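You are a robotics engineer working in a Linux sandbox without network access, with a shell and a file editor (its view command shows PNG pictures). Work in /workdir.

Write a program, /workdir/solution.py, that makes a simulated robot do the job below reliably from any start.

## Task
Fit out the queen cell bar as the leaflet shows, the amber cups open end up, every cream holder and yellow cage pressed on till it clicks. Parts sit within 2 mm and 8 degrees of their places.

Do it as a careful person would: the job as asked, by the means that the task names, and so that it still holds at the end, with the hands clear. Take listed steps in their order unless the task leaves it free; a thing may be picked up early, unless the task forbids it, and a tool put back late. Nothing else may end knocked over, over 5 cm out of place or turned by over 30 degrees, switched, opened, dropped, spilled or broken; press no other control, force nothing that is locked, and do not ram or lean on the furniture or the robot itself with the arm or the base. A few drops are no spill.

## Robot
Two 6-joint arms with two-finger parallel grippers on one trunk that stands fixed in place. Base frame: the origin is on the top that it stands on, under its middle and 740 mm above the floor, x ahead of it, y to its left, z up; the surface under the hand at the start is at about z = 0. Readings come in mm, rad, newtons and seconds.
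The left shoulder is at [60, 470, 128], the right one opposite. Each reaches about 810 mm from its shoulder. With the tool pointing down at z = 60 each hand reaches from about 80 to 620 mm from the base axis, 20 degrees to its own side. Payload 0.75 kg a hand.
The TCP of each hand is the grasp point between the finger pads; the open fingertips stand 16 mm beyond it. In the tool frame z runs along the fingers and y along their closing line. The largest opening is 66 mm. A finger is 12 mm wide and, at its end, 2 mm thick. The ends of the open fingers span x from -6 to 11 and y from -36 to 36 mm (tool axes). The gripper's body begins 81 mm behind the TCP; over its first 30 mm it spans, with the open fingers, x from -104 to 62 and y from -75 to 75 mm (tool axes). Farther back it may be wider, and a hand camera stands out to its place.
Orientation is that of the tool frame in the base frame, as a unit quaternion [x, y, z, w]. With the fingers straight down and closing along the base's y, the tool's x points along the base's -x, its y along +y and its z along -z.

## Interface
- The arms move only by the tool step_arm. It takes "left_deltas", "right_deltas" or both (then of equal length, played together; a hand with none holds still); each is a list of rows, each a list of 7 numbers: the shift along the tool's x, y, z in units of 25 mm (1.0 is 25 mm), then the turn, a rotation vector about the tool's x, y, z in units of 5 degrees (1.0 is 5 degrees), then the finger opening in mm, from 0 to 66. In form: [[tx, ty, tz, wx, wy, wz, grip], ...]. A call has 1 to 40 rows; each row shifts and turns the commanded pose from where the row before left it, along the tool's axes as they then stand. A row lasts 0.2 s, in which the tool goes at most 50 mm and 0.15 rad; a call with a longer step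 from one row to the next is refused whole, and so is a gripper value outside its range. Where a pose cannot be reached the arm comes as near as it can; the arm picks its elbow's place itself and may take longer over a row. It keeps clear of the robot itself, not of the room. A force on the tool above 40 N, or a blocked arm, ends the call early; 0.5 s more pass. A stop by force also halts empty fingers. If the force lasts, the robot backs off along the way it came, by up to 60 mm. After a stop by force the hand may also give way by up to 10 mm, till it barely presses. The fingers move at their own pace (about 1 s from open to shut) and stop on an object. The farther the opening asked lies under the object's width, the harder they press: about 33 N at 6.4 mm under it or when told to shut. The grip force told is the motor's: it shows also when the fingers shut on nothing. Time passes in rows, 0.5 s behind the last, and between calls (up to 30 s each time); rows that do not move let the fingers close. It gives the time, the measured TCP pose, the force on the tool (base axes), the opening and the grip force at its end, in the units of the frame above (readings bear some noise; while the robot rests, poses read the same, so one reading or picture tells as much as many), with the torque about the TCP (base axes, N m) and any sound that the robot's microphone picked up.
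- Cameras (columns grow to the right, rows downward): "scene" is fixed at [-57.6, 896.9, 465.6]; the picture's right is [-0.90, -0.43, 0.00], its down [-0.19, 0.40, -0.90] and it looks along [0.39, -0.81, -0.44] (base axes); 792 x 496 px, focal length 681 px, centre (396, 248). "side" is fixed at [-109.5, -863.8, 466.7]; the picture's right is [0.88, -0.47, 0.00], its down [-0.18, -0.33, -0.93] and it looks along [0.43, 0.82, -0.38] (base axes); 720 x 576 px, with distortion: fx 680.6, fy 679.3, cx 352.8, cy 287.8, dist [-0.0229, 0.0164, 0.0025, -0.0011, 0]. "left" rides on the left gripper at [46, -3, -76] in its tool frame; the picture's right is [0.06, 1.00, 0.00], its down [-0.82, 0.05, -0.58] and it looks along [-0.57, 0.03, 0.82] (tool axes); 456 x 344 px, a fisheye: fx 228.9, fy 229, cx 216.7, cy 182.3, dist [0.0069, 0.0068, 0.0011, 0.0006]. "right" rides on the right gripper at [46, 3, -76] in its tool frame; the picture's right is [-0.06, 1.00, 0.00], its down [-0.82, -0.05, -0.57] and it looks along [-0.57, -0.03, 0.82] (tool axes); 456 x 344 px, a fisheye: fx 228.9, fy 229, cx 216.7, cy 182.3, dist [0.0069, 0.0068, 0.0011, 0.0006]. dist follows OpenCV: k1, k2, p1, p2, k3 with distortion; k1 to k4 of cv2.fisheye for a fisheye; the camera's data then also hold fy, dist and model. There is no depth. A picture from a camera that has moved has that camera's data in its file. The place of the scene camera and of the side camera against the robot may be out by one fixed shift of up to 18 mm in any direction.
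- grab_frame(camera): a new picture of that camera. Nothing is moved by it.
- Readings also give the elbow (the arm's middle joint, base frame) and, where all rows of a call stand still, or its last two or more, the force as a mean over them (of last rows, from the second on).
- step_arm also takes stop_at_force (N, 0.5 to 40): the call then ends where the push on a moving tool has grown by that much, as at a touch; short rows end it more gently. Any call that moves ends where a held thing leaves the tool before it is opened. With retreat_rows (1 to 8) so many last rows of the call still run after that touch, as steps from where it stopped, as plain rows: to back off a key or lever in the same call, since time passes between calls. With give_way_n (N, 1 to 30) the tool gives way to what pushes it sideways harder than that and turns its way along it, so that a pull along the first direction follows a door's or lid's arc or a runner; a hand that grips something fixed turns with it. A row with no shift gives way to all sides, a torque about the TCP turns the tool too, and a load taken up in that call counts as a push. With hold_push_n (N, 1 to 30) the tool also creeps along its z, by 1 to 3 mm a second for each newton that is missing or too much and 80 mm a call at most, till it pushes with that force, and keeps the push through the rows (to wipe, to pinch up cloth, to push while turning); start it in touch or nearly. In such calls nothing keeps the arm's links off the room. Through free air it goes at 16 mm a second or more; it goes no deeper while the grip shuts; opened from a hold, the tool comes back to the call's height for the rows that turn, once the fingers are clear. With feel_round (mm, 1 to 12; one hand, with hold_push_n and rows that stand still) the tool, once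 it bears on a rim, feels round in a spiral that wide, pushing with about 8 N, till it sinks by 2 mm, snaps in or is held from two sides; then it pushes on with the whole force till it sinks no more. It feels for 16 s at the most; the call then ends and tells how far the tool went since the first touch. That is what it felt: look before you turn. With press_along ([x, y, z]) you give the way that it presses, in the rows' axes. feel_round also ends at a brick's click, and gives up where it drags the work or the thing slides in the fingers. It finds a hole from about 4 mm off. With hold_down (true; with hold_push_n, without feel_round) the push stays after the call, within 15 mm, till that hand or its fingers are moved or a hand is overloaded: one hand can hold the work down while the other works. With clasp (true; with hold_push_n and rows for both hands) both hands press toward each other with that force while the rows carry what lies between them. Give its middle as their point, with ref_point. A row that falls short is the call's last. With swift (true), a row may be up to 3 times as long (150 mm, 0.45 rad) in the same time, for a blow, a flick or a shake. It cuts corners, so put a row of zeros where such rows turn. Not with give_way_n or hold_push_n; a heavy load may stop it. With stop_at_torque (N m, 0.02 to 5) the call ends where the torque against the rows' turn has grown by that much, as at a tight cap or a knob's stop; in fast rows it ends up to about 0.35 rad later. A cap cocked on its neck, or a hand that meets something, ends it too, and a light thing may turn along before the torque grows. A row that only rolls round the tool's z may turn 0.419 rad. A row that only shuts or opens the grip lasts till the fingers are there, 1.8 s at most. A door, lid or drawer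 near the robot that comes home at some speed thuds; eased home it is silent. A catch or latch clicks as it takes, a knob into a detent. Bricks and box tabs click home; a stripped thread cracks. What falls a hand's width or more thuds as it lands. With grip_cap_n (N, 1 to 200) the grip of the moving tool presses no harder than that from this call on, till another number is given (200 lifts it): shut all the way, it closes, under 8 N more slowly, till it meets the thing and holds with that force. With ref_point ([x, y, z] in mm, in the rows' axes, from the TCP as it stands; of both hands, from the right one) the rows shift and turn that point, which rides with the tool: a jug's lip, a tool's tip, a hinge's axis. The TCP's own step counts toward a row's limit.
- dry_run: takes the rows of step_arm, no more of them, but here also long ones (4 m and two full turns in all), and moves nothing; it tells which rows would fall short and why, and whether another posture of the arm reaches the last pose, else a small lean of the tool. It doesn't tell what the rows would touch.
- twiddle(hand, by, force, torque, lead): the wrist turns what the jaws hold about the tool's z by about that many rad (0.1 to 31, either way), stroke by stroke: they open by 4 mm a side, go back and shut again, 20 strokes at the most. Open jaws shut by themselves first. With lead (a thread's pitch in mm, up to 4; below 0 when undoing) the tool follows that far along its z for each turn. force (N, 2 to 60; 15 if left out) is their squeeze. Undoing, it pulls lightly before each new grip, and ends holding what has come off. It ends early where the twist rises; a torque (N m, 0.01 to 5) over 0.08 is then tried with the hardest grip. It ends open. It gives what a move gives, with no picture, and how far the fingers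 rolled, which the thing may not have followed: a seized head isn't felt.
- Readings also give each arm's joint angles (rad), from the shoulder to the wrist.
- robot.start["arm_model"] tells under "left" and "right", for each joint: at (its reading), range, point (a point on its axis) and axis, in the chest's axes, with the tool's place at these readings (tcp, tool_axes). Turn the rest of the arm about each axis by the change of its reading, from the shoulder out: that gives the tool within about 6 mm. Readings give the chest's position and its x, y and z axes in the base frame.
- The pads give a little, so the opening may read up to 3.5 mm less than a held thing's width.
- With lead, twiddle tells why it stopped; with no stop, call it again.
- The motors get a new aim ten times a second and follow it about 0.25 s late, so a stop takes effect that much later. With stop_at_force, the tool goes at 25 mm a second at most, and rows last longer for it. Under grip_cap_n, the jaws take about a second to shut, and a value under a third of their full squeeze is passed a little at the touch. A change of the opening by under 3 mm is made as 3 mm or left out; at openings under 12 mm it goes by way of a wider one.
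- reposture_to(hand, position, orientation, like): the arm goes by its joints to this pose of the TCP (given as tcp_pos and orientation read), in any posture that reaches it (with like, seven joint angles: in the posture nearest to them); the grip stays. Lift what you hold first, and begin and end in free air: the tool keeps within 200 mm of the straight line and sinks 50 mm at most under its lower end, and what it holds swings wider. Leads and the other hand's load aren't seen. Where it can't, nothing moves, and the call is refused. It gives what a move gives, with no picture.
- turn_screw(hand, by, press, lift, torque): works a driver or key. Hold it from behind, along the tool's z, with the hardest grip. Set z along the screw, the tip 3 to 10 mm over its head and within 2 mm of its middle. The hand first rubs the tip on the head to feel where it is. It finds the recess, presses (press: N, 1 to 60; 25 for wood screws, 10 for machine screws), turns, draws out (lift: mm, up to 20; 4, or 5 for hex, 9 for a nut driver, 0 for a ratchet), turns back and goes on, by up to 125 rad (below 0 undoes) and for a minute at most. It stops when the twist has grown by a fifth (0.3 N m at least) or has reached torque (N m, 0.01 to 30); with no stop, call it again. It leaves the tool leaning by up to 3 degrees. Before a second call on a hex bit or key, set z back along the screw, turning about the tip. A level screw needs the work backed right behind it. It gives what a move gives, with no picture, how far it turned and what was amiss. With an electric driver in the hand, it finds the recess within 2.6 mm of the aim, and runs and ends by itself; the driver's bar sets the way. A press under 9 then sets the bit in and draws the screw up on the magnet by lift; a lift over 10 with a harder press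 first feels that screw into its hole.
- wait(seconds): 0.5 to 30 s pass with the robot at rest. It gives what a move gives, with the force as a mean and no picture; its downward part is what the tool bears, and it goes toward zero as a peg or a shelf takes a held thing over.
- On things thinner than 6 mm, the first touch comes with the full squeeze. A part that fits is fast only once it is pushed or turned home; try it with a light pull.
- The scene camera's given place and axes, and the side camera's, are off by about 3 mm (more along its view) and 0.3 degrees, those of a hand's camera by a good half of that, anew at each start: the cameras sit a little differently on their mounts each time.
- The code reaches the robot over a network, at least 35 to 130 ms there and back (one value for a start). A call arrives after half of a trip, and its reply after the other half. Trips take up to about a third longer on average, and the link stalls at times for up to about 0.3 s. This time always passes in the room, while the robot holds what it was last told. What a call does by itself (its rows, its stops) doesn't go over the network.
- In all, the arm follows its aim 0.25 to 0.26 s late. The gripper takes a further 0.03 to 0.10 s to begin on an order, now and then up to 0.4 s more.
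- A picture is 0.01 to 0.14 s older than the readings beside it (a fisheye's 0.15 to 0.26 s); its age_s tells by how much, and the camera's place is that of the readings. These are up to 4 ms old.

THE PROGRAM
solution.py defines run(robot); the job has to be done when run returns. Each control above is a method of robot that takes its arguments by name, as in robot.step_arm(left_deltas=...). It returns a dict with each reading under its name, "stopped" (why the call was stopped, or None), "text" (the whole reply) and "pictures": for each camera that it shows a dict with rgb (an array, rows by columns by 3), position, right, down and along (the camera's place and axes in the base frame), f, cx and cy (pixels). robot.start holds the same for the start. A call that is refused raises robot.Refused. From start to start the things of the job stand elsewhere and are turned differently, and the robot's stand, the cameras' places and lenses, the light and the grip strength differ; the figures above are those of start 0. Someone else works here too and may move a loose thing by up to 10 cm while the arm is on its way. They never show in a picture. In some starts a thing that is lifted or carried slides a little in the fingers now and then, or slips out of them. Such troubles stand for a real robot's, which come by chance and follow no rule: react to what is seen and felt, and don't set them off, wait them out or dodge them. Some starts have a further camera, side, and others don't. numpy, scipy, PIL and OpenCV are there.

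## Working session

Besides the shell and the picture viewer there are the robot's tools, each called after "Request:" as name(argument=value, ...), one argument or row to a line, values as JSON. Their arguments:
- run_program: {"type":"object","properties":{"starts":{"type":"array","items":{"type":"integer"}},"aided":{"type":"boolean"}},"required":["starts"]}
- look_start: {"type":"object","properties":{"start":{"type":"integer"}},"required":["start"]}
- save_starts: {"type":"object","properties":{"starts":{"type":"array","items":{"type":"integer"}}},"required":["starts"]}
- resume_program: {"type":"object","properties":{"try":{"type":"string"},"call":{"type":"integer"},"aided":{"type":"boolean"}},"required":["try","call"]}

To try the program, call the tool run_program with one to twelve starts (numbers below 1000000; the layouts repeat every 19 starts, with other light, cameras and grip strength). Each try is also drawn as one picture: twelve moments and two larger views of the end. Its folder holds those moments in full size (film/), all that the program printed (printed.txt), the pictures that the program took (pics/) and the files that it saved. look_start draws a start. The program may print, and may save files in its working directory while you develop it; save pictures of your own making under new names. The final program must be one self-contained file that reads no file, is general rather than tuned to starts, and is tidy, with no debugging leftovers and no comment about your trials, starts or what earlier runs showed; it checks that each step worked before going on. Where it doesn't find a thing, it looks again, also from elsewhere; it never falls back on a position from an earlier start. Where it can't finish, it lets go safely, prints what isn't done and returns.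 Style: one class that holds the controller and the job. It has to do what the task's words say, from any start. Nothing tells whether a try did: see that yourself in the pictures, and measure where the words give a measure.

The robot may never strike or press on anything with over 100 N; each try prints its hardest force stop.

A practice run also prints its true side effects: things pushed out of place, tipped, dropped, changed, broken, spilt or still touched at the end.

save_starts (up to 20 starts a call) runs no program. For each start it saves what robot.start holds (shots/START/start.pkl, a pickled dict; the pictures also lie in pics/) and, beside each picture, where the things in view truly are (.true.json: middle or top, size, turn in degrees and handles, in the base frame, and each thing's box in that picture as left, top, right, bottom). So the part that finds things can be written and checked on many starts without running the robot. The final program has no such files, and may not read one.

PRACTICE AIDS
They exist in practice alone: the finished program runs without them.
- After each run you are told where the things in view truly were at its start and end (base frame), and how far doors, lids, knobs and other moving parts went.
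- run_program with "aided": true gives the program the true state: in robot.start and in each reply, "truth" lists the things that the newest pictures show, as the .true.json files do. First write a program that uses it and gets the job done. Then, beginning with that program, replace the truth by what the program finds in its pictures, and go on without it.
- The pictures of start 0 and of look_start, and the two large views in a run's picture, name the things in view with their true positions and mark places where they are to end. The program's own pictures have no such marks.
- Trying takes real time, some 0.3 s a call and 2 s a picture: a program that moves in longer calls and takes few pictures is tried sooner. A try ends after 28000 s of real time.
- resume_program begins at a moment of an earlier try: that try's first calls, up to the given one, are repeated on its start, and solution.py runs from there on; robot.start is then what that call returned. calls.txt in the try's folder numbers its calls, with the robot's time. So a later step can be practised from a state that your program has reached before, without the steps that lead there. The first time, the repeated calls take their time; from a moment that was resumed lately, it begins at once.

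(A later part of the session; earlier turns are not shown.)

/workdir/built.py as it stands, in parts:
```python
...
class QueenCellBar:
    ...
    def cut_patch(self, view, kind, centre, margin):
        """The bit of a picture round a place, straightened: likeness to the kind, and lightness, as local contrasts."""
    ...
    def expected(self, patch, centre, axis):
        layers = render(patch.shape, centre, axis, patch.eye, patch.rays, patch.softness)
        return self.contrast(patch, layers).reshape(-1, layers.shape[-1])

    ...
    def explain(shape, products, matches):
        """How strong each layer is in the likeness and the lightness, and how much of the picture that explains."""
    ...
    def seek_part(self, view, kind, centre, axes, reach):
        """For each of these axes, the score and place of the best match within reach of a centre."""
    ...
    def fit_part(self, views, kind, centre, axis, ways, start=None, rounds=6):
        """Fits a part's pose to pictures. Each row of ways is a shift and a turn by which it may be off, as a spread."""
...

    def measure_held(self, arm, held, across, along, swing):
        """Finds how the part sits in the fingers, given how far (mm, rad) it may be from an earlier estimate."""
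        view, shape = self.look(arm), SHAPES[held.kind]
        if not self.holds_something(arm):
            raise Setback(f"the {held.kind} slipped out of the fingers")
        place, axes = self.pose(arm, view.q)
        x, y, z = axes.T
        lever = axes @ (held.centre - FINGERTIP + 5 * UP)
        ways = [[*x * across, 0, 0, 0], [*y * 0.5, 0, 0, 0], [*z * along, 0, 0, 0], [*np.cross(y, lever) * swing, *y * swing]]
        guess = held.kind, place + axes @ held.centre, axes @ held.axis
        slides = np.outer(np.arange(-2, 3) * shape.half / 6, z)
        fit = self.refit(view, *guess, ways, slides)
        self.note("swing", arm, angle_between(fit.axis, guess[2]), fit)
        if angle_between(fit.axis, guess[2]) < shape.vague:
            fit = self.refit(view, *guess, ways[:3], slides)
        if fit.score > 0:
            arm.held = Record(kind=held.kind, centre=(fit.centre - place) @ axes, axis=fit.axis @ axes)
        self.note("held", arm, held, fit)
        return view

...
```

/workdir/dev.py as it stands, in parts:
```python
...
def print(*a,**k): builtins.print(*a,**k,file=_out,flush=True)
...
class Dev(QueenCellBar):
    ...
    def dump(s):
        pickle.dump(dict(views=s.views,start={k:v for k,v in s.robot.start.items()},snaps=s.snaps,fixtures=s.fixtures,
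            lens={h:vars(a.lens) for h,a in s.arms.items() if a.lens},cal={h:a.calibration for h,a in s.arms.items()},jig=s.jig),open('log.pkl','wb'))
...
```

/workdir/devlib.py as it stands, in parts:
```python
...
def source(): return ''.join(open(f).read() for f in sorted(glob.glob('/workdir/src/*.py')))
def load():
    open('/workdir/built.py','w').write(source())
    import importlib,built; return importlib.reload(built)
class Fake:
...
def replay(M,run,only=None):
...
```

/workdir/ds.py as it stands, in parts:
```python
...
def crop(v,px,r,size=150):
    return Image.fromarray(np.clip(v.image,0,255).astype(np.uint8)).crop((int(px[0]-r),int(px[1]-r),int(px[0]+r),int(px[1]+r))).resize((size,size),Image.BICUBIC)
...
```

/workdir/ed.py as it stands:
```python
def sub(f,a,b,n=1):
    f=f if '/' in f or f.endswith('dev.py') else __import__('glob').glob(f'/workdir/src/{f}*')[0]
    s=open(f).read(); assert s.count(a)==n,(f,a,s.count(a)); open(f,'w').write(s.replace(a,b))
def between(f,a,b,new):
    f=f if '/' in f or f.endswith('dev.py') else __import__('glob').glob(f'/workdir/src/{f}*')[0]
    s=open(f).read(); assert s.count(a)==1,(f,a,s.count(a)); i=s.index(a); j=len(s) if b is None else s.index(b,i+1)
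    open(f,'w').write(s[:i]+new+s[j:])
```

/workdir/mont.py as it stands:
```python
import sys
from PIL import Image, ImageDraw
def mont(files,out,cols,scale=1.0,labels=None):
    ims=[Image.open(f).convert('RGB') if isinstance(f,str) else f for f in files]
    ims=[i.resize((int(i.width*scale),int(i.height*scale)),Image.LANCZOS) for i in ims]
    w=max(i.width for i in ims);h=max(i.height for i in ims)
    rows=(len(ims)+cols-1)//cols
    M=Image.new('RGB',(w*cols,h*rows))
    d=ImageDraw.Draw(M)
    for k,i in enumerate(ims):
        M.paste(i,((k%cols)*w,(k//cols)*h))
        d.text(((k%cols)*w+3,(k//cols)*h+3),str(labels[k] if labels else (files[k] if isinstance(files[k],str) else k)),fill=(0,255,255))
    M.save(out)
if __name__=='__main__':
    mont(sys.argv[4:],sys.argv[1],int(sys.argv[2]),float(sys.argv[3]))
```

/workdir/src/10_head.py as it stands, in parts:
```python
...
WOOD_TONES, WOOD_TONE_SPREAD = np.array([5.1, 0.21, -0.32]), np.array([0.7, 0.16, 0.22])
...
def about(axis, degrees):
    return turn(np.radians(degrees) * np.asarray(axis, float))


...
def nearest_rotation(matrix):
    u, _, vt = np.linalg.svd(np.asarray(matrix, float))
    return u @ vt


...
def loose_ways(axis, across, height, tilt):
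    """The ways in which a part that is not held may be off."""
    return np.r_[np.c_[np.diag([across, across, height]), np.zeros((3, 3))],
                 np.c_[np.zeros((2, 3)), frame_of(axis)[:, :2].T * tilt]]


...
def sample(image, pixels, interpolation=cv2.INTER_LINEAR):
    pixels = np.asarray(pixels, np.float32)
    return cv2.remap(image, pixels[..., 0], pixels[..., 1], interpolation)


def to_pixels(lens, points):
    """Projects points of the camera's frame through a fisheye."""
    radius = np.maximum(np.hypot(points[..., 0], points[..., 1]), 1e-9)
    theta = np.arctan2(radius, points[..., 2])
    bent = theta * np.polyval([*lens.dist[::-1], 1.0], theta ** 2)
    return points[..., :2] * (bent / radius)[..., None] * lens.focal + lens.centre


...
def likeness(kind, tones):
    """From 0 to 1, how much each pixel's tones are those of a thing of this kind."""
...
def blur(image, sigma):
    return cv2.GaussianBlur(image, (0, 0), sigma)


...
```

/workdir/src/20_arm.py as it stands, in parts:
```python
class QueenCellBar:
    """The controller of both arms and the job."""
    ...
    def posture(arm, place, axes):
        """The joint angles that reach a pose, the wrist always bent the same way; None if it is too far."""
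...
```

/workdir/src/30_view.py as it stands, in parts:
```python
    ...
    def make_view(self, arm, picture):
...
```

```bash
cd /workdir && free -m; cat /sys/fs/cgroup/memory.max /sys/fs/cgroup/memory.peak /sys/fs/cgroup/memory.events 2>/dev/null; dmesg 2>/dev/null | tail -5; wc -c runs/026_start16/printed.txt runs/026_start12/printed.txt; cat runs/026_start12/printed.txt | tail -5; df -h . | tail -1; du -sh runs; cat sv.py; cat devlib.py
```

```text
               total        used        free      shared  buff/cache   available
Mem:            3984         337        3067          13         821        3647
Swap:              0           0           0
0 runs/026_start16/printed.txt
0 runs/026_start12/printed.txt
0 total
/dev/vda        252G   12G   70G  15% /
9.8G	runs
from devlib import *
run=sys.argv[1]; L=pickle.load(open(glob.glob(f'runs/{run}*/log.pkl')[0],'rb'))
idx=eval(sys.argv[2]) if len(sys.argv)>2 else range(len(L['views']))
idx=[i for i in idx if i<len(L['views'])]
cols=int(sys.argv[3]) if len(sys.argv)>3 else 4; sc=float(sys.argv[4]) if len(sys.argv)>4 else .8
box=eval(sys.argv[5]) if len(sys.argv)>5 else None
ims=[Image.fromarray(L['views'][i]['image']) for i in idx]
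if box: ims=[i.crop(box) for i in ims]
print(len(L['views']))
mont(ims,'v/a.png',cols,sc,[f"{i} c{L['views'][i]['call']} {L['views'][i]['tag']}" for i in idx])
import pickle, glob, sys, time, os, numpy as np
np.set_printoptions(precision=2,suppress=True,linewidth=200)
def source(): return ''.join(open(f).read() for f in sorted(glob.glob('/workdir/src/*.py')))
def load():
    open('/workdir/built.py','w').write(source())
    import importlib,built; return importlib.reload(built)
class Fake:
    def __init__(s,start): s.start=start
from types import SimpleNamespace as Record
from PIL import Image, ImageDraw
from mont import mont
def replay(M,run,only=None):
    L=pickle.load(open(f'/workdir/runs/{run}/log.pkl','rb'))
    if int(run[:3])<=21: M.LINK_FLEX=np.array([0.0, 0.5, 2.5, 4.0, 4.0, 0.0]) * 1e-3
    J=M.QueenCellBar(Fake(L['start']))
    for h,a in J.arms.items():
        if h in L['lens']: a.lens=Record(**L['lens'][h])
        a.calibration=L['cal'][h].copy(); a.finger_fit=Record(x=a.calibration[10:].copy(),information=np.diag([25,25,25,1e7,1e7,1e7]))
    J.jig=L['jig']
    V=[]
    for i,e in enumerate(L['views']):
        if only is not None and i not in only: V.append(None); continue
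        a=J.arms[e['hand']]
        v=Record(arm=a,lens=a.lens,q=e['q'],image=e['image'].astype(np.float32),opening=e['opening'],e=e)
        V.append(J.place_view(v)); v.tones=J.tones(v)
    return J,V,L
def pil(v): return Image.fromarray(np.clip(v.image,0,255).astype(np.uint8))
```

```bash
cd /workdir && python3 sv.py 026_start12 '[46,47,53,54,55,66,67,78,79,94,95,112]' 4 0.8
```

```text
Traceback (most recent call last):
  File "/workdir/sv.py", line 2, in <module>
    run=sys.argv[1]; L=pickle.load(open(glob.glob(f'runs/{run}*/log.pkl')[0],'rb'))
                       ~~~~~~~~~~~^^^^^^^^^^^^^^^^^^^^^^^^^^^^^^^^^^^^^^^^^^^^^^^^^
EOFError: Ran out of input
```

View /workdir/v/a.png

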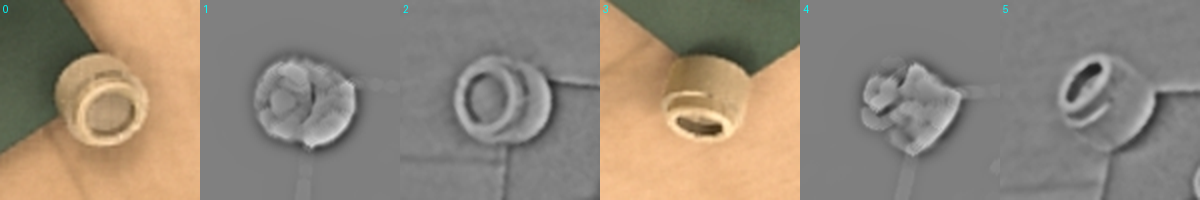

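```bash
cd /workdir && ls runs/026_start12/pics | wc -l; ls runs/026_start12/pics | sed -n '1,6p;90,116p'; ls -la runs/026_start*/log.pkl
```

```text
470
000_left.json
000_left.png
000_right.json
000_right.png
000_scene.json
000_scene.png
170_left.png
175_right.json
175_right.png
178_right.json
178_right.png
182_right.json
182_right.png
185_right.json
185_right.png
188_right.json
188_right.png
193_left.json
193_left.png
196_left.json
196_left.png
199_left.json
199_left.png
215_left.json
215_left.png
218_left.json
218_left.png
224_left.json
224_left.png
236_left.json
236_left.png
239_left.json
239_left.png
-rw-r--r-- 1 agent agent 293760038 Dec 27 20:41 runs/026_start0/log.pkl
-rw-r--r-- 1 agent agent 327825636 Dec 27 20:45 runs/026_start10/log.pkl
-rw-r--r-- 1 agent agent 263009933 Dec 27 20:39 runs/026_start11/log.pkl
-rw-r--r-- 1 agent agent  86595763 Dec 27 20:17 runs/026_start12/log.pkl
-rw-r--r-- 1 agent agent 336785784 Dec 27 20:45 runs/026_start14/log.pkl
-rw-r--r-- 1 agent agent 318349225 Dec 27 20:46 runs/026_start15/log.pkl
-rw-r--r-- 1 agent agent 333026462 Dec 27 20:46 runs/026_start17/log.pkl
-rw-r--r-- 1 agent agent 319307692 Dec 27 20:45 runs/026_start18/log.pkl
-rw-r--r-- 1 agent agent 320724224 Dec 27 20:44 runs/026_start2/log.pkl
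-rw-r--r-- 1 agent agent 303683622 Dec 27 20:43 runs/026_start3/log.pkl
-rw-r--r-- 1 agent agent 391639811 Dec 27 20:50 runs/026_start9/log.pkl
```

```bash
cd /workdir && cat > pv.py <<'E'
from devlib import *
run=sys.argv[1]; fs=sorted(glob.glob(f'runs/{run}/pics/*.png'),key=lambda f:int(os.path.basename(f).split('_')[0]))
fs=[f for f in fs if not os.path.basename(f).startswith('000')]
idx=eval(sys.argv[2]); cols=int(sys.argv[3]); sc=float(sys.argv[4])
ims=[Image.open(fs[i]).convert('RGB') for i in idx]
if len(sys.argv)>5: ims=[i.crop(eval(sys.argv[5])) for i in ims]
mont(ims,'v/a.png',cols,sc,[f"{i} {os.path.basename(fs[i])}" for i in idx])
E
python3 pv.py 026_start12 '[46,47,53,54,55,66,67,78,79,94,95,112]' 4 0.8
```

```text
(no output)
```

View /workdir/v/a.png

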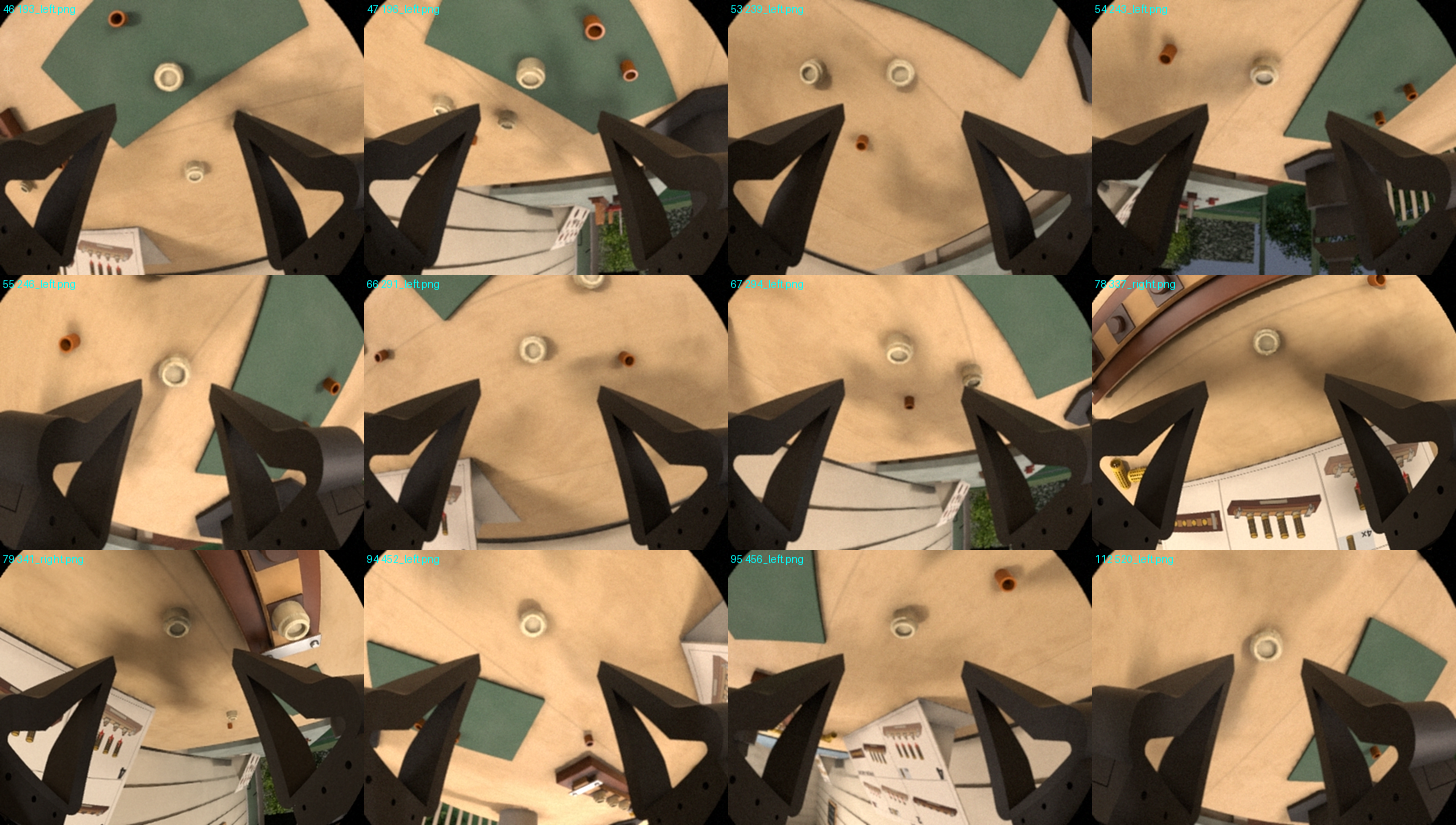

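```bash
cd /workdir && cat >> devlib.py <<'E'
def from_pics(M,run,only,cals=None):
    """views rebuilt from a run's pics (uncalibrated)"""
    import json
    start=pickle.load(open('/workdir/shots/0/start.pkl','rb'))
    J=M.QueenCellBar(Fake(start))
    fs=sorted(glob.glob(f'/workdir/runs/{run}/pics/*.png'),key=lambda f:int(os.path.basename(f).split('_')[0]))
    fs=[f for f in fs if not os.path.basename(f).startswith('000') and ('left' in f or 'right' in f)]
    V={}
    for i in sorted(set(only)|set(range(14))):
        f=fs[i]; d=json.load(open(f[:-3]+'json')); a=J.arms['left' if 'left' in f else 'right']
        d['rgb']=np.asarray(Image.open(f).convert('RGB'))
        axes=M.nearest_rotation(np.array([d['right'],d['down'],d['along']]).T)
        if a.lens is None:
            J.make_view(a,{**start['pictures'][a.hand],**{k:d[k] for k in ('f','fy','cx','cy','dist','rgb')}}); a.table_tones=[]
        ha=axes@a.lens.axes.T; a.q=J.posture(a,np.array(d['position'])-ha@a.lens.place,ha)
        J.reply={**J.reply,a.hand+'_opening':66.0}
        V[i]=J.make_view(a,d)
    return J,V
E
cat > t21.py <<'E'
from devlib import *
M=load(); import cv2
idx=[46,53,54,55,66,67,78,94,95,112]
J,V=from_pics(M,'026_start12',idx)
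print({h:np.median(a.table_tones,0) for h,a in J.arms.items()})
ims=[]
for i in idx:
    v=V[i]; c=(211,92) if i not in (55,112) else (218,122)
    box=(c[0]-40,c[1]-40,c[0]+40,c[1]+40)
    t=v.tones
    for ch in (v.image, M.likeness('holder',t)*255, 128+t[...,0]*300,128+t[...,1]*800,128+t[...,2]*800,128+(-t[...,1]-0.6*t[...,2])*1200):
        ims.append(Image.fromarray(np.clip(ch,0,255).astype(np.uint8)).convert('RGB').crop(box))
mont(ims,'v/a.png',12,1.6,[str(i) for i in idx for _ in range(6)])
E
python3 t21.py
```

```text
{'left': array([ 5.18,  0.23, -0.33], dtype=float32), 'right': array([ 5.15,  0.23, -0.34], dtype=float32)}
```

View /workdir/v/a.png

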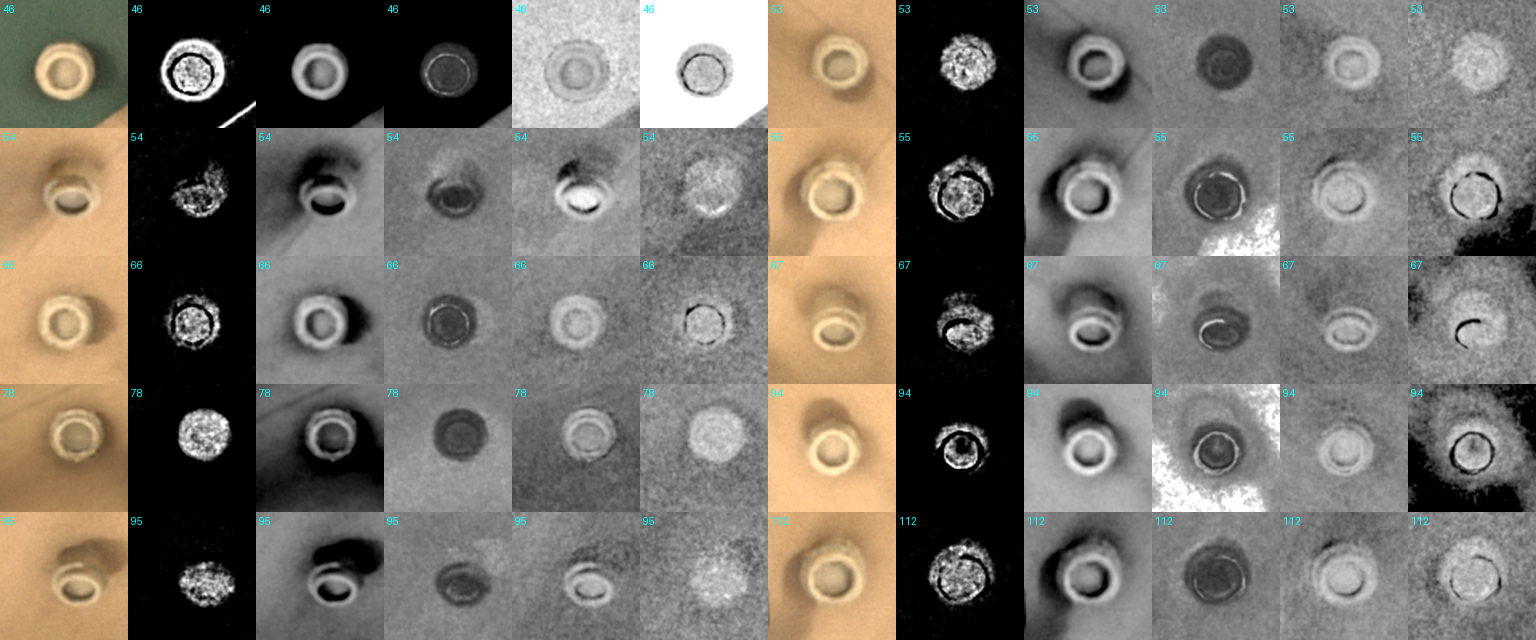

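```bash
cd /workdir && cat > t22.py <<'E'
from devlib import *
import cv2
for run in sorted(glob.glob('runs/026_start*'))+sorted(glob.glob('runs/025_start[4-8]'))+['runs/025_start13']:
  for hand in ('left','right'):
    fs=sorted(glob.glob(f'{run}/pics/*_{hand}.png'))[::3][:30]
    P=[]
    for f in fs:
        im=cv2.GaussianBlur(np.asarray(Image.open(f).convert('RGB')).astype(np.float32),(0,0),1.2)[10:200,90:340]
        g=cv2.morphologyEx(im,cv2.MORPH_GRADIENT,np.ones((5,5))).max(-1)
        l=np.log(im+6); r=l[...,0]-l[...,1]; b=l[...,2]-l[...,1]
        P.append(im[(g<7)&(r>0.03)&(r<0.4)&(b<-0.12)&(b>-0.55)])
    P=np.concatenate(P); out=[]
    for G in range(110,240,15):
        q=P[abs(P[:,1]-G)<3]
        out.append('%3d %3d'%tuple(np.median(q,0)[[0,2]]) if len(q)>150 else '  -   -')
    print('%-12s %-5s'%(run[5:],hand),' | '.join(out),' max',P[:,0].max().round())
print(' '*18,' | '.join('%7d'%G for G in range(110,240,15)))
E
python3 t22.py
```

```text
026_start0   left  138  77 | 153  87 | 172  99 | 189 112 | 206 125 | 222 139 |   -   - |   -   - | 253 164  max 255.0
026_start0   right 140  75 | 158  87 | 176  99 | 194 111 | 209 123 | 222 138 | 233 151 |   -   - |   -   -  max 238.0
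026_start10  left  146  78 | 166  85 | 181  97 | 200 111 | 219 122 | 236 135 | 253 148 | 244 188 |   -   -  max 255.0
026_start10  right 138  75 | 154  86 | 171  98 | 189 111 | 206 124 | 222 136 | 236 149 | 253 163 |   -   -  max 255.0
026_start11  left  127  83 | 142  97 | 158 108 | 175 121 | 190 136 | 213 137 | 224 149 | 236 161 | 249 175  max 255.0
026_start11  right 135  80 | 151  92 | 168 105 | 183 118 | 201 135 | 224 134 | 236 146 | 248 160 | 254 176  max 255.0
026_start12  left  145  77 | 161  85 | 179  97 | 198 108 | 216 120 | 233 133 | 249 147 | 254 159 |   -   -  max 255.0
026_start12  right 143  74 | 160  85 | 178  95 | 196 106 | 213 119 | 230 131 | 245 143 | 253 158 | 254 173  max 255.0
026_start14  left  135  78 | 149  92 | 164 103 | 181 117 | 198 128 | 214 144 | 230 155 | 245 166 |   -   -  max 251.0
026_start14  right 137  78 | 155  90 | 170 102 | 186 114 | 203 129 | 220 142 | 236 156 | 253 167 | 254 181  max 255.0
026_start15  left  136  80 | 153  90 | 170 101 | 187 114 | 204 127 | 220 142 | 235 155 | 253 167 | 254 181  max 255.0
026_start15  right 135  79 | 150  91 | 167 103 | 185 116 | 201 129 | 216 143 | 229 157 |   -   - |   -   -  max 241.0
026_start16  left  149  87 | 155  99 | 174  94 | 191 107 | 208 120 | 225 130 | 239 143 | 252 157 | 254 170  max 255.0
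026_start16  right 141  73 | 158  84 | 175  96 | 195 106 | 212 119 | 228 131 | 242 143 | 254 156 | 254 173  max 255.0
026_start17  left  116  91 | 151  87 | 167 100 | 184 113 | 202 125 | 217 137 | 233 152 | 247 165 |   -   -  max 255.0
026_start17  right 135  79 | 151  90 | 167 103 | 185 116 | 202 129 | 217 143 | 234 154 | 250 165 |   -   -  max 255.0
026_start18  left  132  86 | 153  89 | 169  98 | 185 110 | 203 124 | 220 135 | 234 147 | 249 160 | 254 172  max 255.0
026_start18  right 134  78 | 148  87 | 163 100 | 179 112 | 197 123 | 213 137 | 227 150 | 239 162 | 253 175  max 255.0
026_start2   left  145  79 | 161  89 | 178 101 | 197 111 | 215 124 | 231 138 |   -   - |   -   - |   -   -  max 249.0
026_start2   right 143  77 | 160  88 | 176  99 | 194 112 | 211 124 | 229 137 | 242 153 |   -   - |   -   -  max 252.0
026_start3   left  133  80 | 150  90 | 167 103 | 183 115 | 200 128 | 216 142 | 232 154 |   -   - |   -   -  max 245.0
026_start3   right 135  78 | 150  89 | 168 102 | 185 114 | 201 129 | 217 140 | 229 154 |   -   - |   -   -  max 232.0
026_start9   left  140  79 | 156  89 | 173 103 | 190 115 | 208 128 | 224 140 | 239 153 | 251 169 |   -   -  max 255.0
026_start9   right 138  76 | 154  88 | 170 100 | 187 114 | 203 127 | 216 140 | 229 154 | 238 169 |   -   -  max 244.0
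025_start4   left  141  79 | 158  89 | 175 100 | 193 112 | 210 126 | 227 138 | 241 153 | 254 166 | 254 180  max 255.0
025_start4   right 141  78 | 155  89 | 172 101 | 189 114 | 207 127 | 222 140 | 235 154 | 248 168 | 254 184  max 255.0
025_start5   left  133  84 | 149  93 | 165 103 | 181 116 | 198 130 | 215 142 | 231 155 | 245 170 | 254 182  max 255.0
025_start5   right 131  80 | 147  93 | 163 105 | 180 117 | 196 131 | 213 145 | 229 158 | 243 169 | 254 183  max 255.0
025_start6   left    -   - | 150  95 | 164 105 | 181 119 | 197 134 | 214 146 | 229 160 | 245 174 | 254 189  max 255.0
025_start6   right 132  82 | 148  93 | 164 105 | 181 118 | 198 131 | 215 144 | 230 157 | 244 171 | 254 184  max 255.0
025_start7   left  133  79 | 153  86 | 169 101 | 187 112 | 204 124 | 221 136 | 236 147 | 248 160 |   -   -  max 254.0
025_start7   right 129  78 | 144  90 | 160 103 | 176 116 | 193 129 | 208 142 | 222 155 | 235 169 |   -   -  max 248.0
025_start8   left  137  80 | 155  93 | 169 105 | 186 119 | 203 131 | 220 144 | 237 155 | 252 168 | 254 182  max 255.0
025_start8   right 138  82 | 153  95 | 169 106 | 186 120 | 203 135 | 219 148 | 233 161 | 246 175 |   -   -  max 253.0
025_start13  left  136  76 | 152  88 | 169 100 | 186 112 | 202 125 |   -   - |   -   - |   -   - |   -   -  max 212.0
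025_start13  right 140  76 | 156  87 | 172  99 | 189 112 | 206 124 | 224 137 | 242 148 | 254 163 | 254 175  max 255.0
                       110 |     125 |     140 |     155 |     170 |     185 |     200 |     215 |     230
```

```bash
cd /workdir && cat > t23.py <<'E'
from devlib import *
import cv2
ims=[];lab=[]
for run,hand in (('026_start11','left'),('026_start11','right'),('026_start12','left'),('026_start18','right'),('026_start9','right'),('025_start7','right'),('026_start10','left'),('026_start14','left')):
    fs=sorted(glob.glob(f'runs/{run}/pics/*_{hand}.png'))[::2][:50]
    P=[]
    for f in fs:
        im=cv2.GaussianBlur(np.asarray(Image.open(f).convert('RGB')).astype(np.float32),(0,0),1.2)[10:200,90:340]
        g=cv2.morphologyEx(im,cv2.MORPH_GRADIENT,np.ones((5,5))).max(-1)
        P.append(im[(g<9)])
    P=np.concatenate(P)
    l=np.log(P+6)
    H=np.histogram2d(l[:,0]-l[:,1],P[:,1],bins=(200,340),range=((0.,0.4),(85,255)))[0]
    H2=np.histogram2d(l[:,2]-l[:,1],P[:,1],bins=(200,340),range=((-.5,-.1),(85,255)))[0]
    ims.append(Image.fromarray(np.clip(np.log1p(np.r_[H[::-1],H2[::-1]])*45,0,255).astype(np.uint8)).convert('RGB')); lab.append(run+hand)
mont(ims,'v/a.png',4,1,lab)
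E
python3 t23.py
```

```text
(no output)
```

View /workdir/v/a.png

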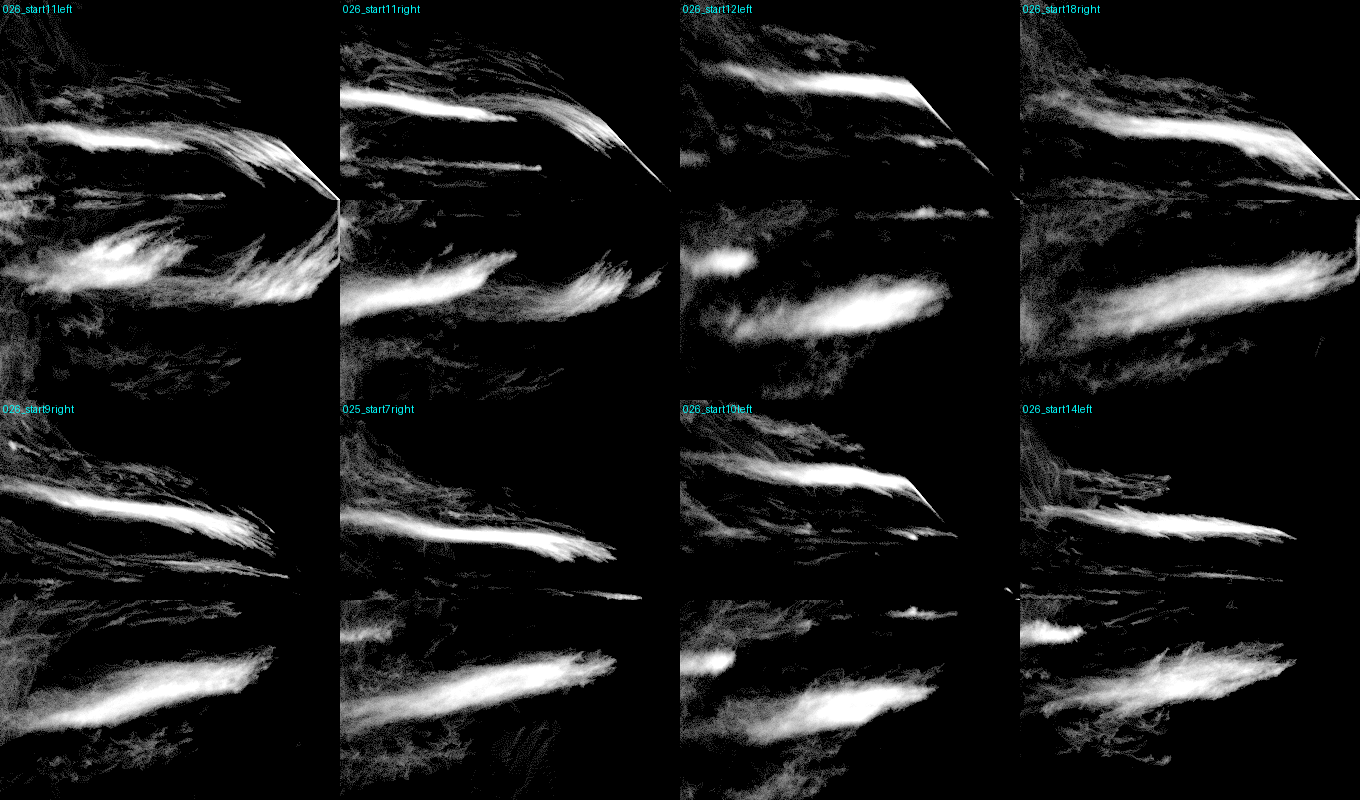

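```bash
cd /workdir && cat t17.py; cat ed.py; cat > slim.py <<'E'
import pickle,glob,sys,os
for f in sorted(glob.glob('runs/02[4-9]*/log.pkl')):
    try: L=pickle.load(open(f,'rb'))
    except Exception as e: print(f,'bad'); os.remove(f); continue
    if L['snaps']: L['snaps']={}; pickle.dump(L,open(f,'wb'))
    print(f,len(L['views']),end='; ')
E
python3 slim.py; du -sh runs
```

```text
# far detection benchmark
from devlib import *
M=load(); from built import *
import built
KN={'cream cup holder':'holder','amber cell cup':'cup','yellow roller cage':'cage'}
runs=sorted(r[5:] for r in glob.glob('runs/02[3-9]_start*')+glob.glob('runs/0[3-9]?_start*') if os.path.exists(r+'/log.pkl'))
if len(sys.argv)>1: runs=[r for r in runs if eval(sys.argv[1])]
def groups(L):
    G=[];cur=[]
    for i,e in enumerate(L['views']):
        if e['tag']=='overview': cur.append(i)
        elif cur: G.append(cur); cur=[]
    return G
tot={k:[] for k in KINDS}
for run in runs:
    L=pickle.load(open(f'runs/{run}/log.pkl','rb')); G=groups(L)
    if len(G)<2: continue
    g=G[1][:10]
    J,V,L=replay(M,run,list(range(12))+g)
    views=[V[i] for i in g]
    J.seek_table(views); J.seek_fixtures(views,2.0)
    T={}
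    for e in L['views'][:g[-1]+1]:
        for n,t in enumerate(e['truth']):
            if t['name'] in KN: T[(t['name'],tuple(np.round(np.array(t['centre'])/8)))]=t
    P=J.seek_parts(views); out=[]
    for k in KINDS:
        tr=[np.array(t['centre']) for t in T.values() if KN[t['name']]==k]
        ps=[p for p in P if p.kind==k]
        ok=[min(np.linalg.norm((p.centre-c)[:2]) for c in tr)<18 for p in ps]
        weak=min([p.promise for p,o in zip(ps,ok) if o][:4]) if sum(ok)>=4 else 0
        fs=[p for p,o in zip(ps,ok) if not o]
        tot[k].append((weak,fs[0].promise if fs else 0))
        out.append('%s %.2f/%.2f%s'%(k[:2],*tot[k][-1],'@%d,%d'%tuple(fs[0].centre[:2]) if fs and fs[0].promise>weak*.6 else ''))
    print(run,' '.join(out))
for k in KINDS: a=np.array(tot[k]); print(k,'weak',np.sort(a[:,0])[:5],'false',np.sort(a[:,1])[::-1][:5],'inversions',(a[:,0]<a[:,1]).sum())
def sub(f,a,b,n=1):
    f=f if '/' in f or f.endswith('dev.py') else __import__('glob').glob(f'/workdir/src/{f}*')[0]
    s=open(f).read(); assert s.count(a)==n,(f,a,s.count(a)); open(f,'w').write(s.replace(a,b))
def between(f,a,b,new):
    f=f if '/' in f or f.endswith('dev.py') else __import__('glob').glob(f'/workdir/src/{f}*')[0]
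    s=open(f).read(); assert s.count(a)==1,(f,a,s.count(a)); i=s.index(a); j=len(s) if b is None else s.index(b,i+1)
    open(f,'w').write(s[:i]+new+s[j:])
runs/024_start1/log.pkl 212; runs/024_start2/log.pkl 244; runs/024_start3/log.pkl 243; runs/024_start5/log.pkl 40; runs/025_start10/log.pkl 227; runs/025_start11/log.pkl 235; runs/025_start12/log.pkl 152; runs/025_start13/log.pkl 236; runs/025_start14/log.pkl 295; runs/025_start15/log.pkl 247; runs/025_start4/log.pkl 195; runs/025_start5/log.pkl 204; runs/025_start6/log.pkl 246; runs/025_start7/log.pkl 224; runs/025_start8/log.pkl 221; runs/025_start9/log.pkl 332; runs/026_start0/log.pkl 241; runs/026_start10/log.pkl 279; runs/026_start11/log.pkl 210; runs/026_start12/log.pkl bad
runs/026_start14/log.pkl 247; runs/026_start15/log.pkl 259; runs/026_start17/log.pkl 273; runs/026_start18/log.pkl 261; runs/026_start2/log.pkl 264; runs/026_start3/log.pkl 228; runs/026_start9/log.pkl 295; 5.8G	runs
```

```bash
cd /workdir && cat > t24.py <<'E'
# close-up holder benchmark
from devlib import *
import importlib.util
def mod(path):
    sp=importlib.util.spec_from_file_location('m',path); m=importlib.util.module_from_spec(sp); sp.loader.exec_module(m); return m
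name=sys.argv[1]; KIND=sys.argv[2] if len(sys.argv)>2 else 'holder'
open(f'/tmp/{name}.py','w').write(source()); M=mod(f'/tmp/{name}.py')
KN={'cream cup holder':'holder','amber cell cup':'cup','yellow roller cage':'cage'}
runs=sorted(r[5:] for r in glob.glob('runs/02[4-9]_start*')+glob.glob('runs/0[3-9]?_start*') if os.path.exists(r+'/log.pkl'))
seen=set(); R=[]
for run in runs[::-1]:
    st=run.split('start')[1]
    if st in seen: continue
    seen.add(st)
    L=pickle.load(open(f'runs/{run}/log.pkl','rb')); items=[]
    for i,e in enumerate(L['views']):
        for _,f in e['notes'][-1:]:
            T=[t for t in e['truth'] if KN.get(t['name'])==KIND and np.linalg.norm(t['centre']-f.centre)<12]
            if f.kind==KIND and T:
                items.append((i,f,T[0]))
                if e['tag']=='examine' and not L['views'][i-1]['notes']: items.append((i-1,f,T[0]))
    items=items[:44]
    J,V,L=replay(M,run,list(range(12))+[i for i,_,_ in items]); rng=np.random.default_rng(0)
    for i,f,t in items:
        v=V[i]; ways=M.loose_ways(f.axis,2,2,0.03)
        g=J.fit_part([v],KIND,f.centre,f.axis,ways,rounds=3); false=-999
        if v.e['tag'] in('examine','pick'):
            c=f.centre+M.about(M.UP,rng.uniform(0,360))@M.EX*48
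            if all(np.linalg.norm((np.array(t['centre'])-c)[:2])>38 for t in v.e['truth'] if KN.get(t['name'])==KIND):
                _,c,ax=max(J.seek_part(v,KIND,c,[M.UP,-M.UP,M.EX,M.EY],15),key=lambda m:m[0])
                false=J.fit_part([v],KIND,c,ax,M.loose_ways(ax,5,5,0.3),rounds=3).score
        R.append((run,i,v.e['tag'],g.score,false,*(g.centre-t['centre'])))
pickle.dump(R,open(f'/tmp/{name}.pkl','wb'))
for tag in ('examine','pick','measure_held','put_on'):
    s=np.array([r[3] for r in R if r[2]==tag]); f=np.array([r[4] for r in R if r[2]==tag and r[4]>-999])
    print(name,'%-13s n%d'%(tag,len(s)),'pcts 0,2,10,50',np.percentile(s,[0,2,10,50]).round(),'false 50,90,98,100',np.percentile(f,[50,90,98,100]).round() if len(f) else '')
print(' '.join('%s:%d:%.0f'%(r[0][2:].replace('_start','_'),r[1],r[3]) for r in sorted(R,key=lambda r:r[3])[:14]))
print('false',' '.join('%s:%d:%.0f'%(r[0][2:].replace('_start','_'),r[1],r[4]) for r in sorted(R,key=lambda r:-r[4])[:8]))
E
(time python3 t24.py base) 2>&1 | tail -12
```

```text
base examine       n229 pcts 0,2,10,50 [-10.   2.  21.  97.] false 50,90,98,100 [-96. -70. -37.  73.]
base pick          n88 pcts 0,2,10,50 [-10.   8.  50. 100.] false 50,90,98,100 [-96. -56. -40. -23.]
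base measure_held  n311 pcts 0,2,10,50 [-53. -23.   6.  91.] false 50,90,98,100 
base put_on        n37 pcts 0,2,10,50 [167. 185. 213. 301.] false 50,90,98,100 
6_3:56:-53 5_6:75:-30 6_0:54:-27 5_8:74:-27 6_2:65:-26 6_2:97:-25 5_7:83:-23 6_3:52:-22 5_12:60:-20 6_14:82:-16 5_12:68:-14 6_17:81:-11 5_8:59:-10 6_18:74:-10
false 5_13:64:73 6_11:52:15 6_11:67:-23 5_13:63:-26 6_11:66:-30 6_3:76:-33 6_9:66:-40 5_13:65:-40

real	1m48.777s
user	1m46.246s
sys	0m2.422s
```

```bash
cd /workdir && cp -r src src_bak3 && python3 - <<'E'
from ed import *
between('30','    def tones(self, view):','    def free_pixels','''    def tones(self, view):
        """Each pixel's lightness against that of the table, and its redness and blueness against those of wood as light."""
        red, green, blue = np.moveaxis(np.log(blur(view.image, 0.6) + 6), -1, 0)
        tones = np.stack([green, red - green, blue - green], -1)
        tones[..., 1:] = blur(tones[..., 1:], 0.8)
        wood = view.free & ((view.lens.rays @ view.axes[2]) < -0.6) & (np.abs(tones - WOOD_TONES) < WOOD_TONE_SPREAD).all(-1)
        if wood.sum() > 3000 and len(view.arm.table_tones) < 9:
            view.arm.table_tones.append(np.median(tones[wood], 0))
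        tones -= np.median(view.arm.table_tones or [WOOD_TONES], 0).astype(np.float32)
        even = cv2.morphologyEx(blur(green, 1.0), cv2.MORPH_GRADIENT, np.ones((5, 5))) < 0.06
        plain = tones[cv2.erode((wood & even).astype(np.uint8), np.ones((7, 7))) > 0]
        levels = np.arange(-0.2, 0.5, 0.04)
        bands = [plain[np.abs(plain[:, 0] - level) < 0.03] for level in levels]
        curve = np.array([[-0.3, 0, 0]] + [np.median(band, 0) for band in bands if len(band) > 300])
        for channel in (1, 2):
            tones[..., channel] -= np.interp(tones[..., 0], curve[:, 0], curve[:, channel])
        return tones

''')
E
(python3 t24.py v1 > /tmp/v1.txt 2>&1 &) ; sleep 3; cp src/30_view.py /tmp/30_v1.py; python3 - <<'E'
from ed import *
sub('30',"        tones[..., 1:] = blur(tones[..., 1:], 0.8)\n","")
E
python3 t24.py v2; sleep 5; cat /tmp/v1.txt
```

```text
v2 examine       n229 pcts 0,2,10,50 [-25.  -8.  19.  86.] false 50,90,98,100 [-96. -71. -37.  73.]
v2 pick          n88 pcts 0,2,10,50 [-12.  26.  54.  97.] false 50,90,98,100 [-97. -56. -40. -23.]
v2 measure_held  n311 pcts 0,2,10,50 [-54. -27.   2.  88.] false 50,90,98,100 
v2 put_on        n37 pcts 0,2,10,50 [175. 177. 214. 307.] false 50,90,98,100 
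6_3:56:-54 5_8:74:-34 6_0:54:-32 5_6:75:-30 6_3:52:-30 6_2:97:-30 6_14:89:-28 6_11:72:-25 6_2:65:-25 5_7:83:-24 6_18:96:-19 5_12:60:-19 6_18:74:-18 5_12:68:-17
false 5_13:64:73 6_11:52:13 6_11:67:-23 5_13:63:-26 6_11:66:-29 6_3:76:-33 6_9:66:-40 5_13:65:-40
v1 examine       n229 pcts 0,2,10,50 [-27.  -9.  19.  85.] false 50,90,98,100 [-96. -70. -36.  73.]
v1 pick          n88 pcts 0,2,10,50 [-13.  22.  52.  95.] false 50,90,98,100 [-95. -56. -39. -22.]
v1 measure_held  n311 pcts 0,2,10,50 [-52. -28.   2.  88.] false 50,90,98,100 
v1 put_on        n37 pcts 0,2,10,50 [169. 173. 205. 299.] false 50,90,98,100 
6_3:56:-52 5_8:74:-35 6_3:52:-31 6_0:54:-30 6_14:89:-30 6_2:97:-29 5_6:75:-29 6_11:72:-27 5_7:83:-25 6_2:65:-25 6_18:96:-19 5_12:60:-19 6_18:74:-18 5_12:68:-18
false 5_13:64:73 6_11:52:12 6_11:67:-22 5_13:63:-26 6_3:76:-29 6_11:66:-31 6_9:66:-36 5_13:65:-40
```

```bash
cd /workdir && cat > t25.py <<'E'
from devlib import *
M=load()
R=pickle.load(open(f'/tmp/{sys.argv[1]}.pkl','rb')); tag=sys.argv[2]; KIND=sys.argv[3] if len(sys.argv)>3 else 'holder'
R=sorted([r for r in R if r[2]==tag],key=lambda r:r[3])[:28:2]
ims=[];lab=[]
for r in R:
    run,i=r[:2]; J,V,L=replay(M,run,list(range(12))+[i]); v=V[i]
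    f=(L['views'][i]['notes'] or L['views'][i+1]['notes'])[-1][1]
    g=J.fit_part([v],KIND,f.centre,f.axis,M.loose_ways(f.axis,2,2,0.03),rounds=3)
    p=J.cut_patch(v,KIND,g.centre,7); px=M.to_pixels(v.lens,p.rays@v.axes)
    lay=J.expected(p,g.centre,g.axis); st,sc=J.explain(p.shape,lay.T@lay,lay.T@p.seen.reshape(-1,2)); ex=(lay@st).reshape(p.seen.shape)
    t=M.sample(v.tones,px)
    for ch in (M.sample(v.image,px),M.likeness(KIND,t)*255,128+(-t[...,1]-.6*t[...,2])*1200,128+p.seen[...,0]*250,128+p.seen[...,1]*400,128+ex[...,1]*400):
        ims.append(Image.fromarray(np.clip(ch,0,255).astype(np.uint8)).convert('RGB').resize((120,120))); lab.append('')
    lab[-6]='%s:%d %.0f'%(run[2:].replace('_start','_'),i,g.score); lab[-5]='%.2f %.2f'%(st[0,0],st[1,1])
mont(ims,'v/a.png',12,1,lab)
E
python3 t25.py v2 examine; cp v/a.png v/b.png; python3 t25.py v2 measure_held
```

```text
(no output)
```

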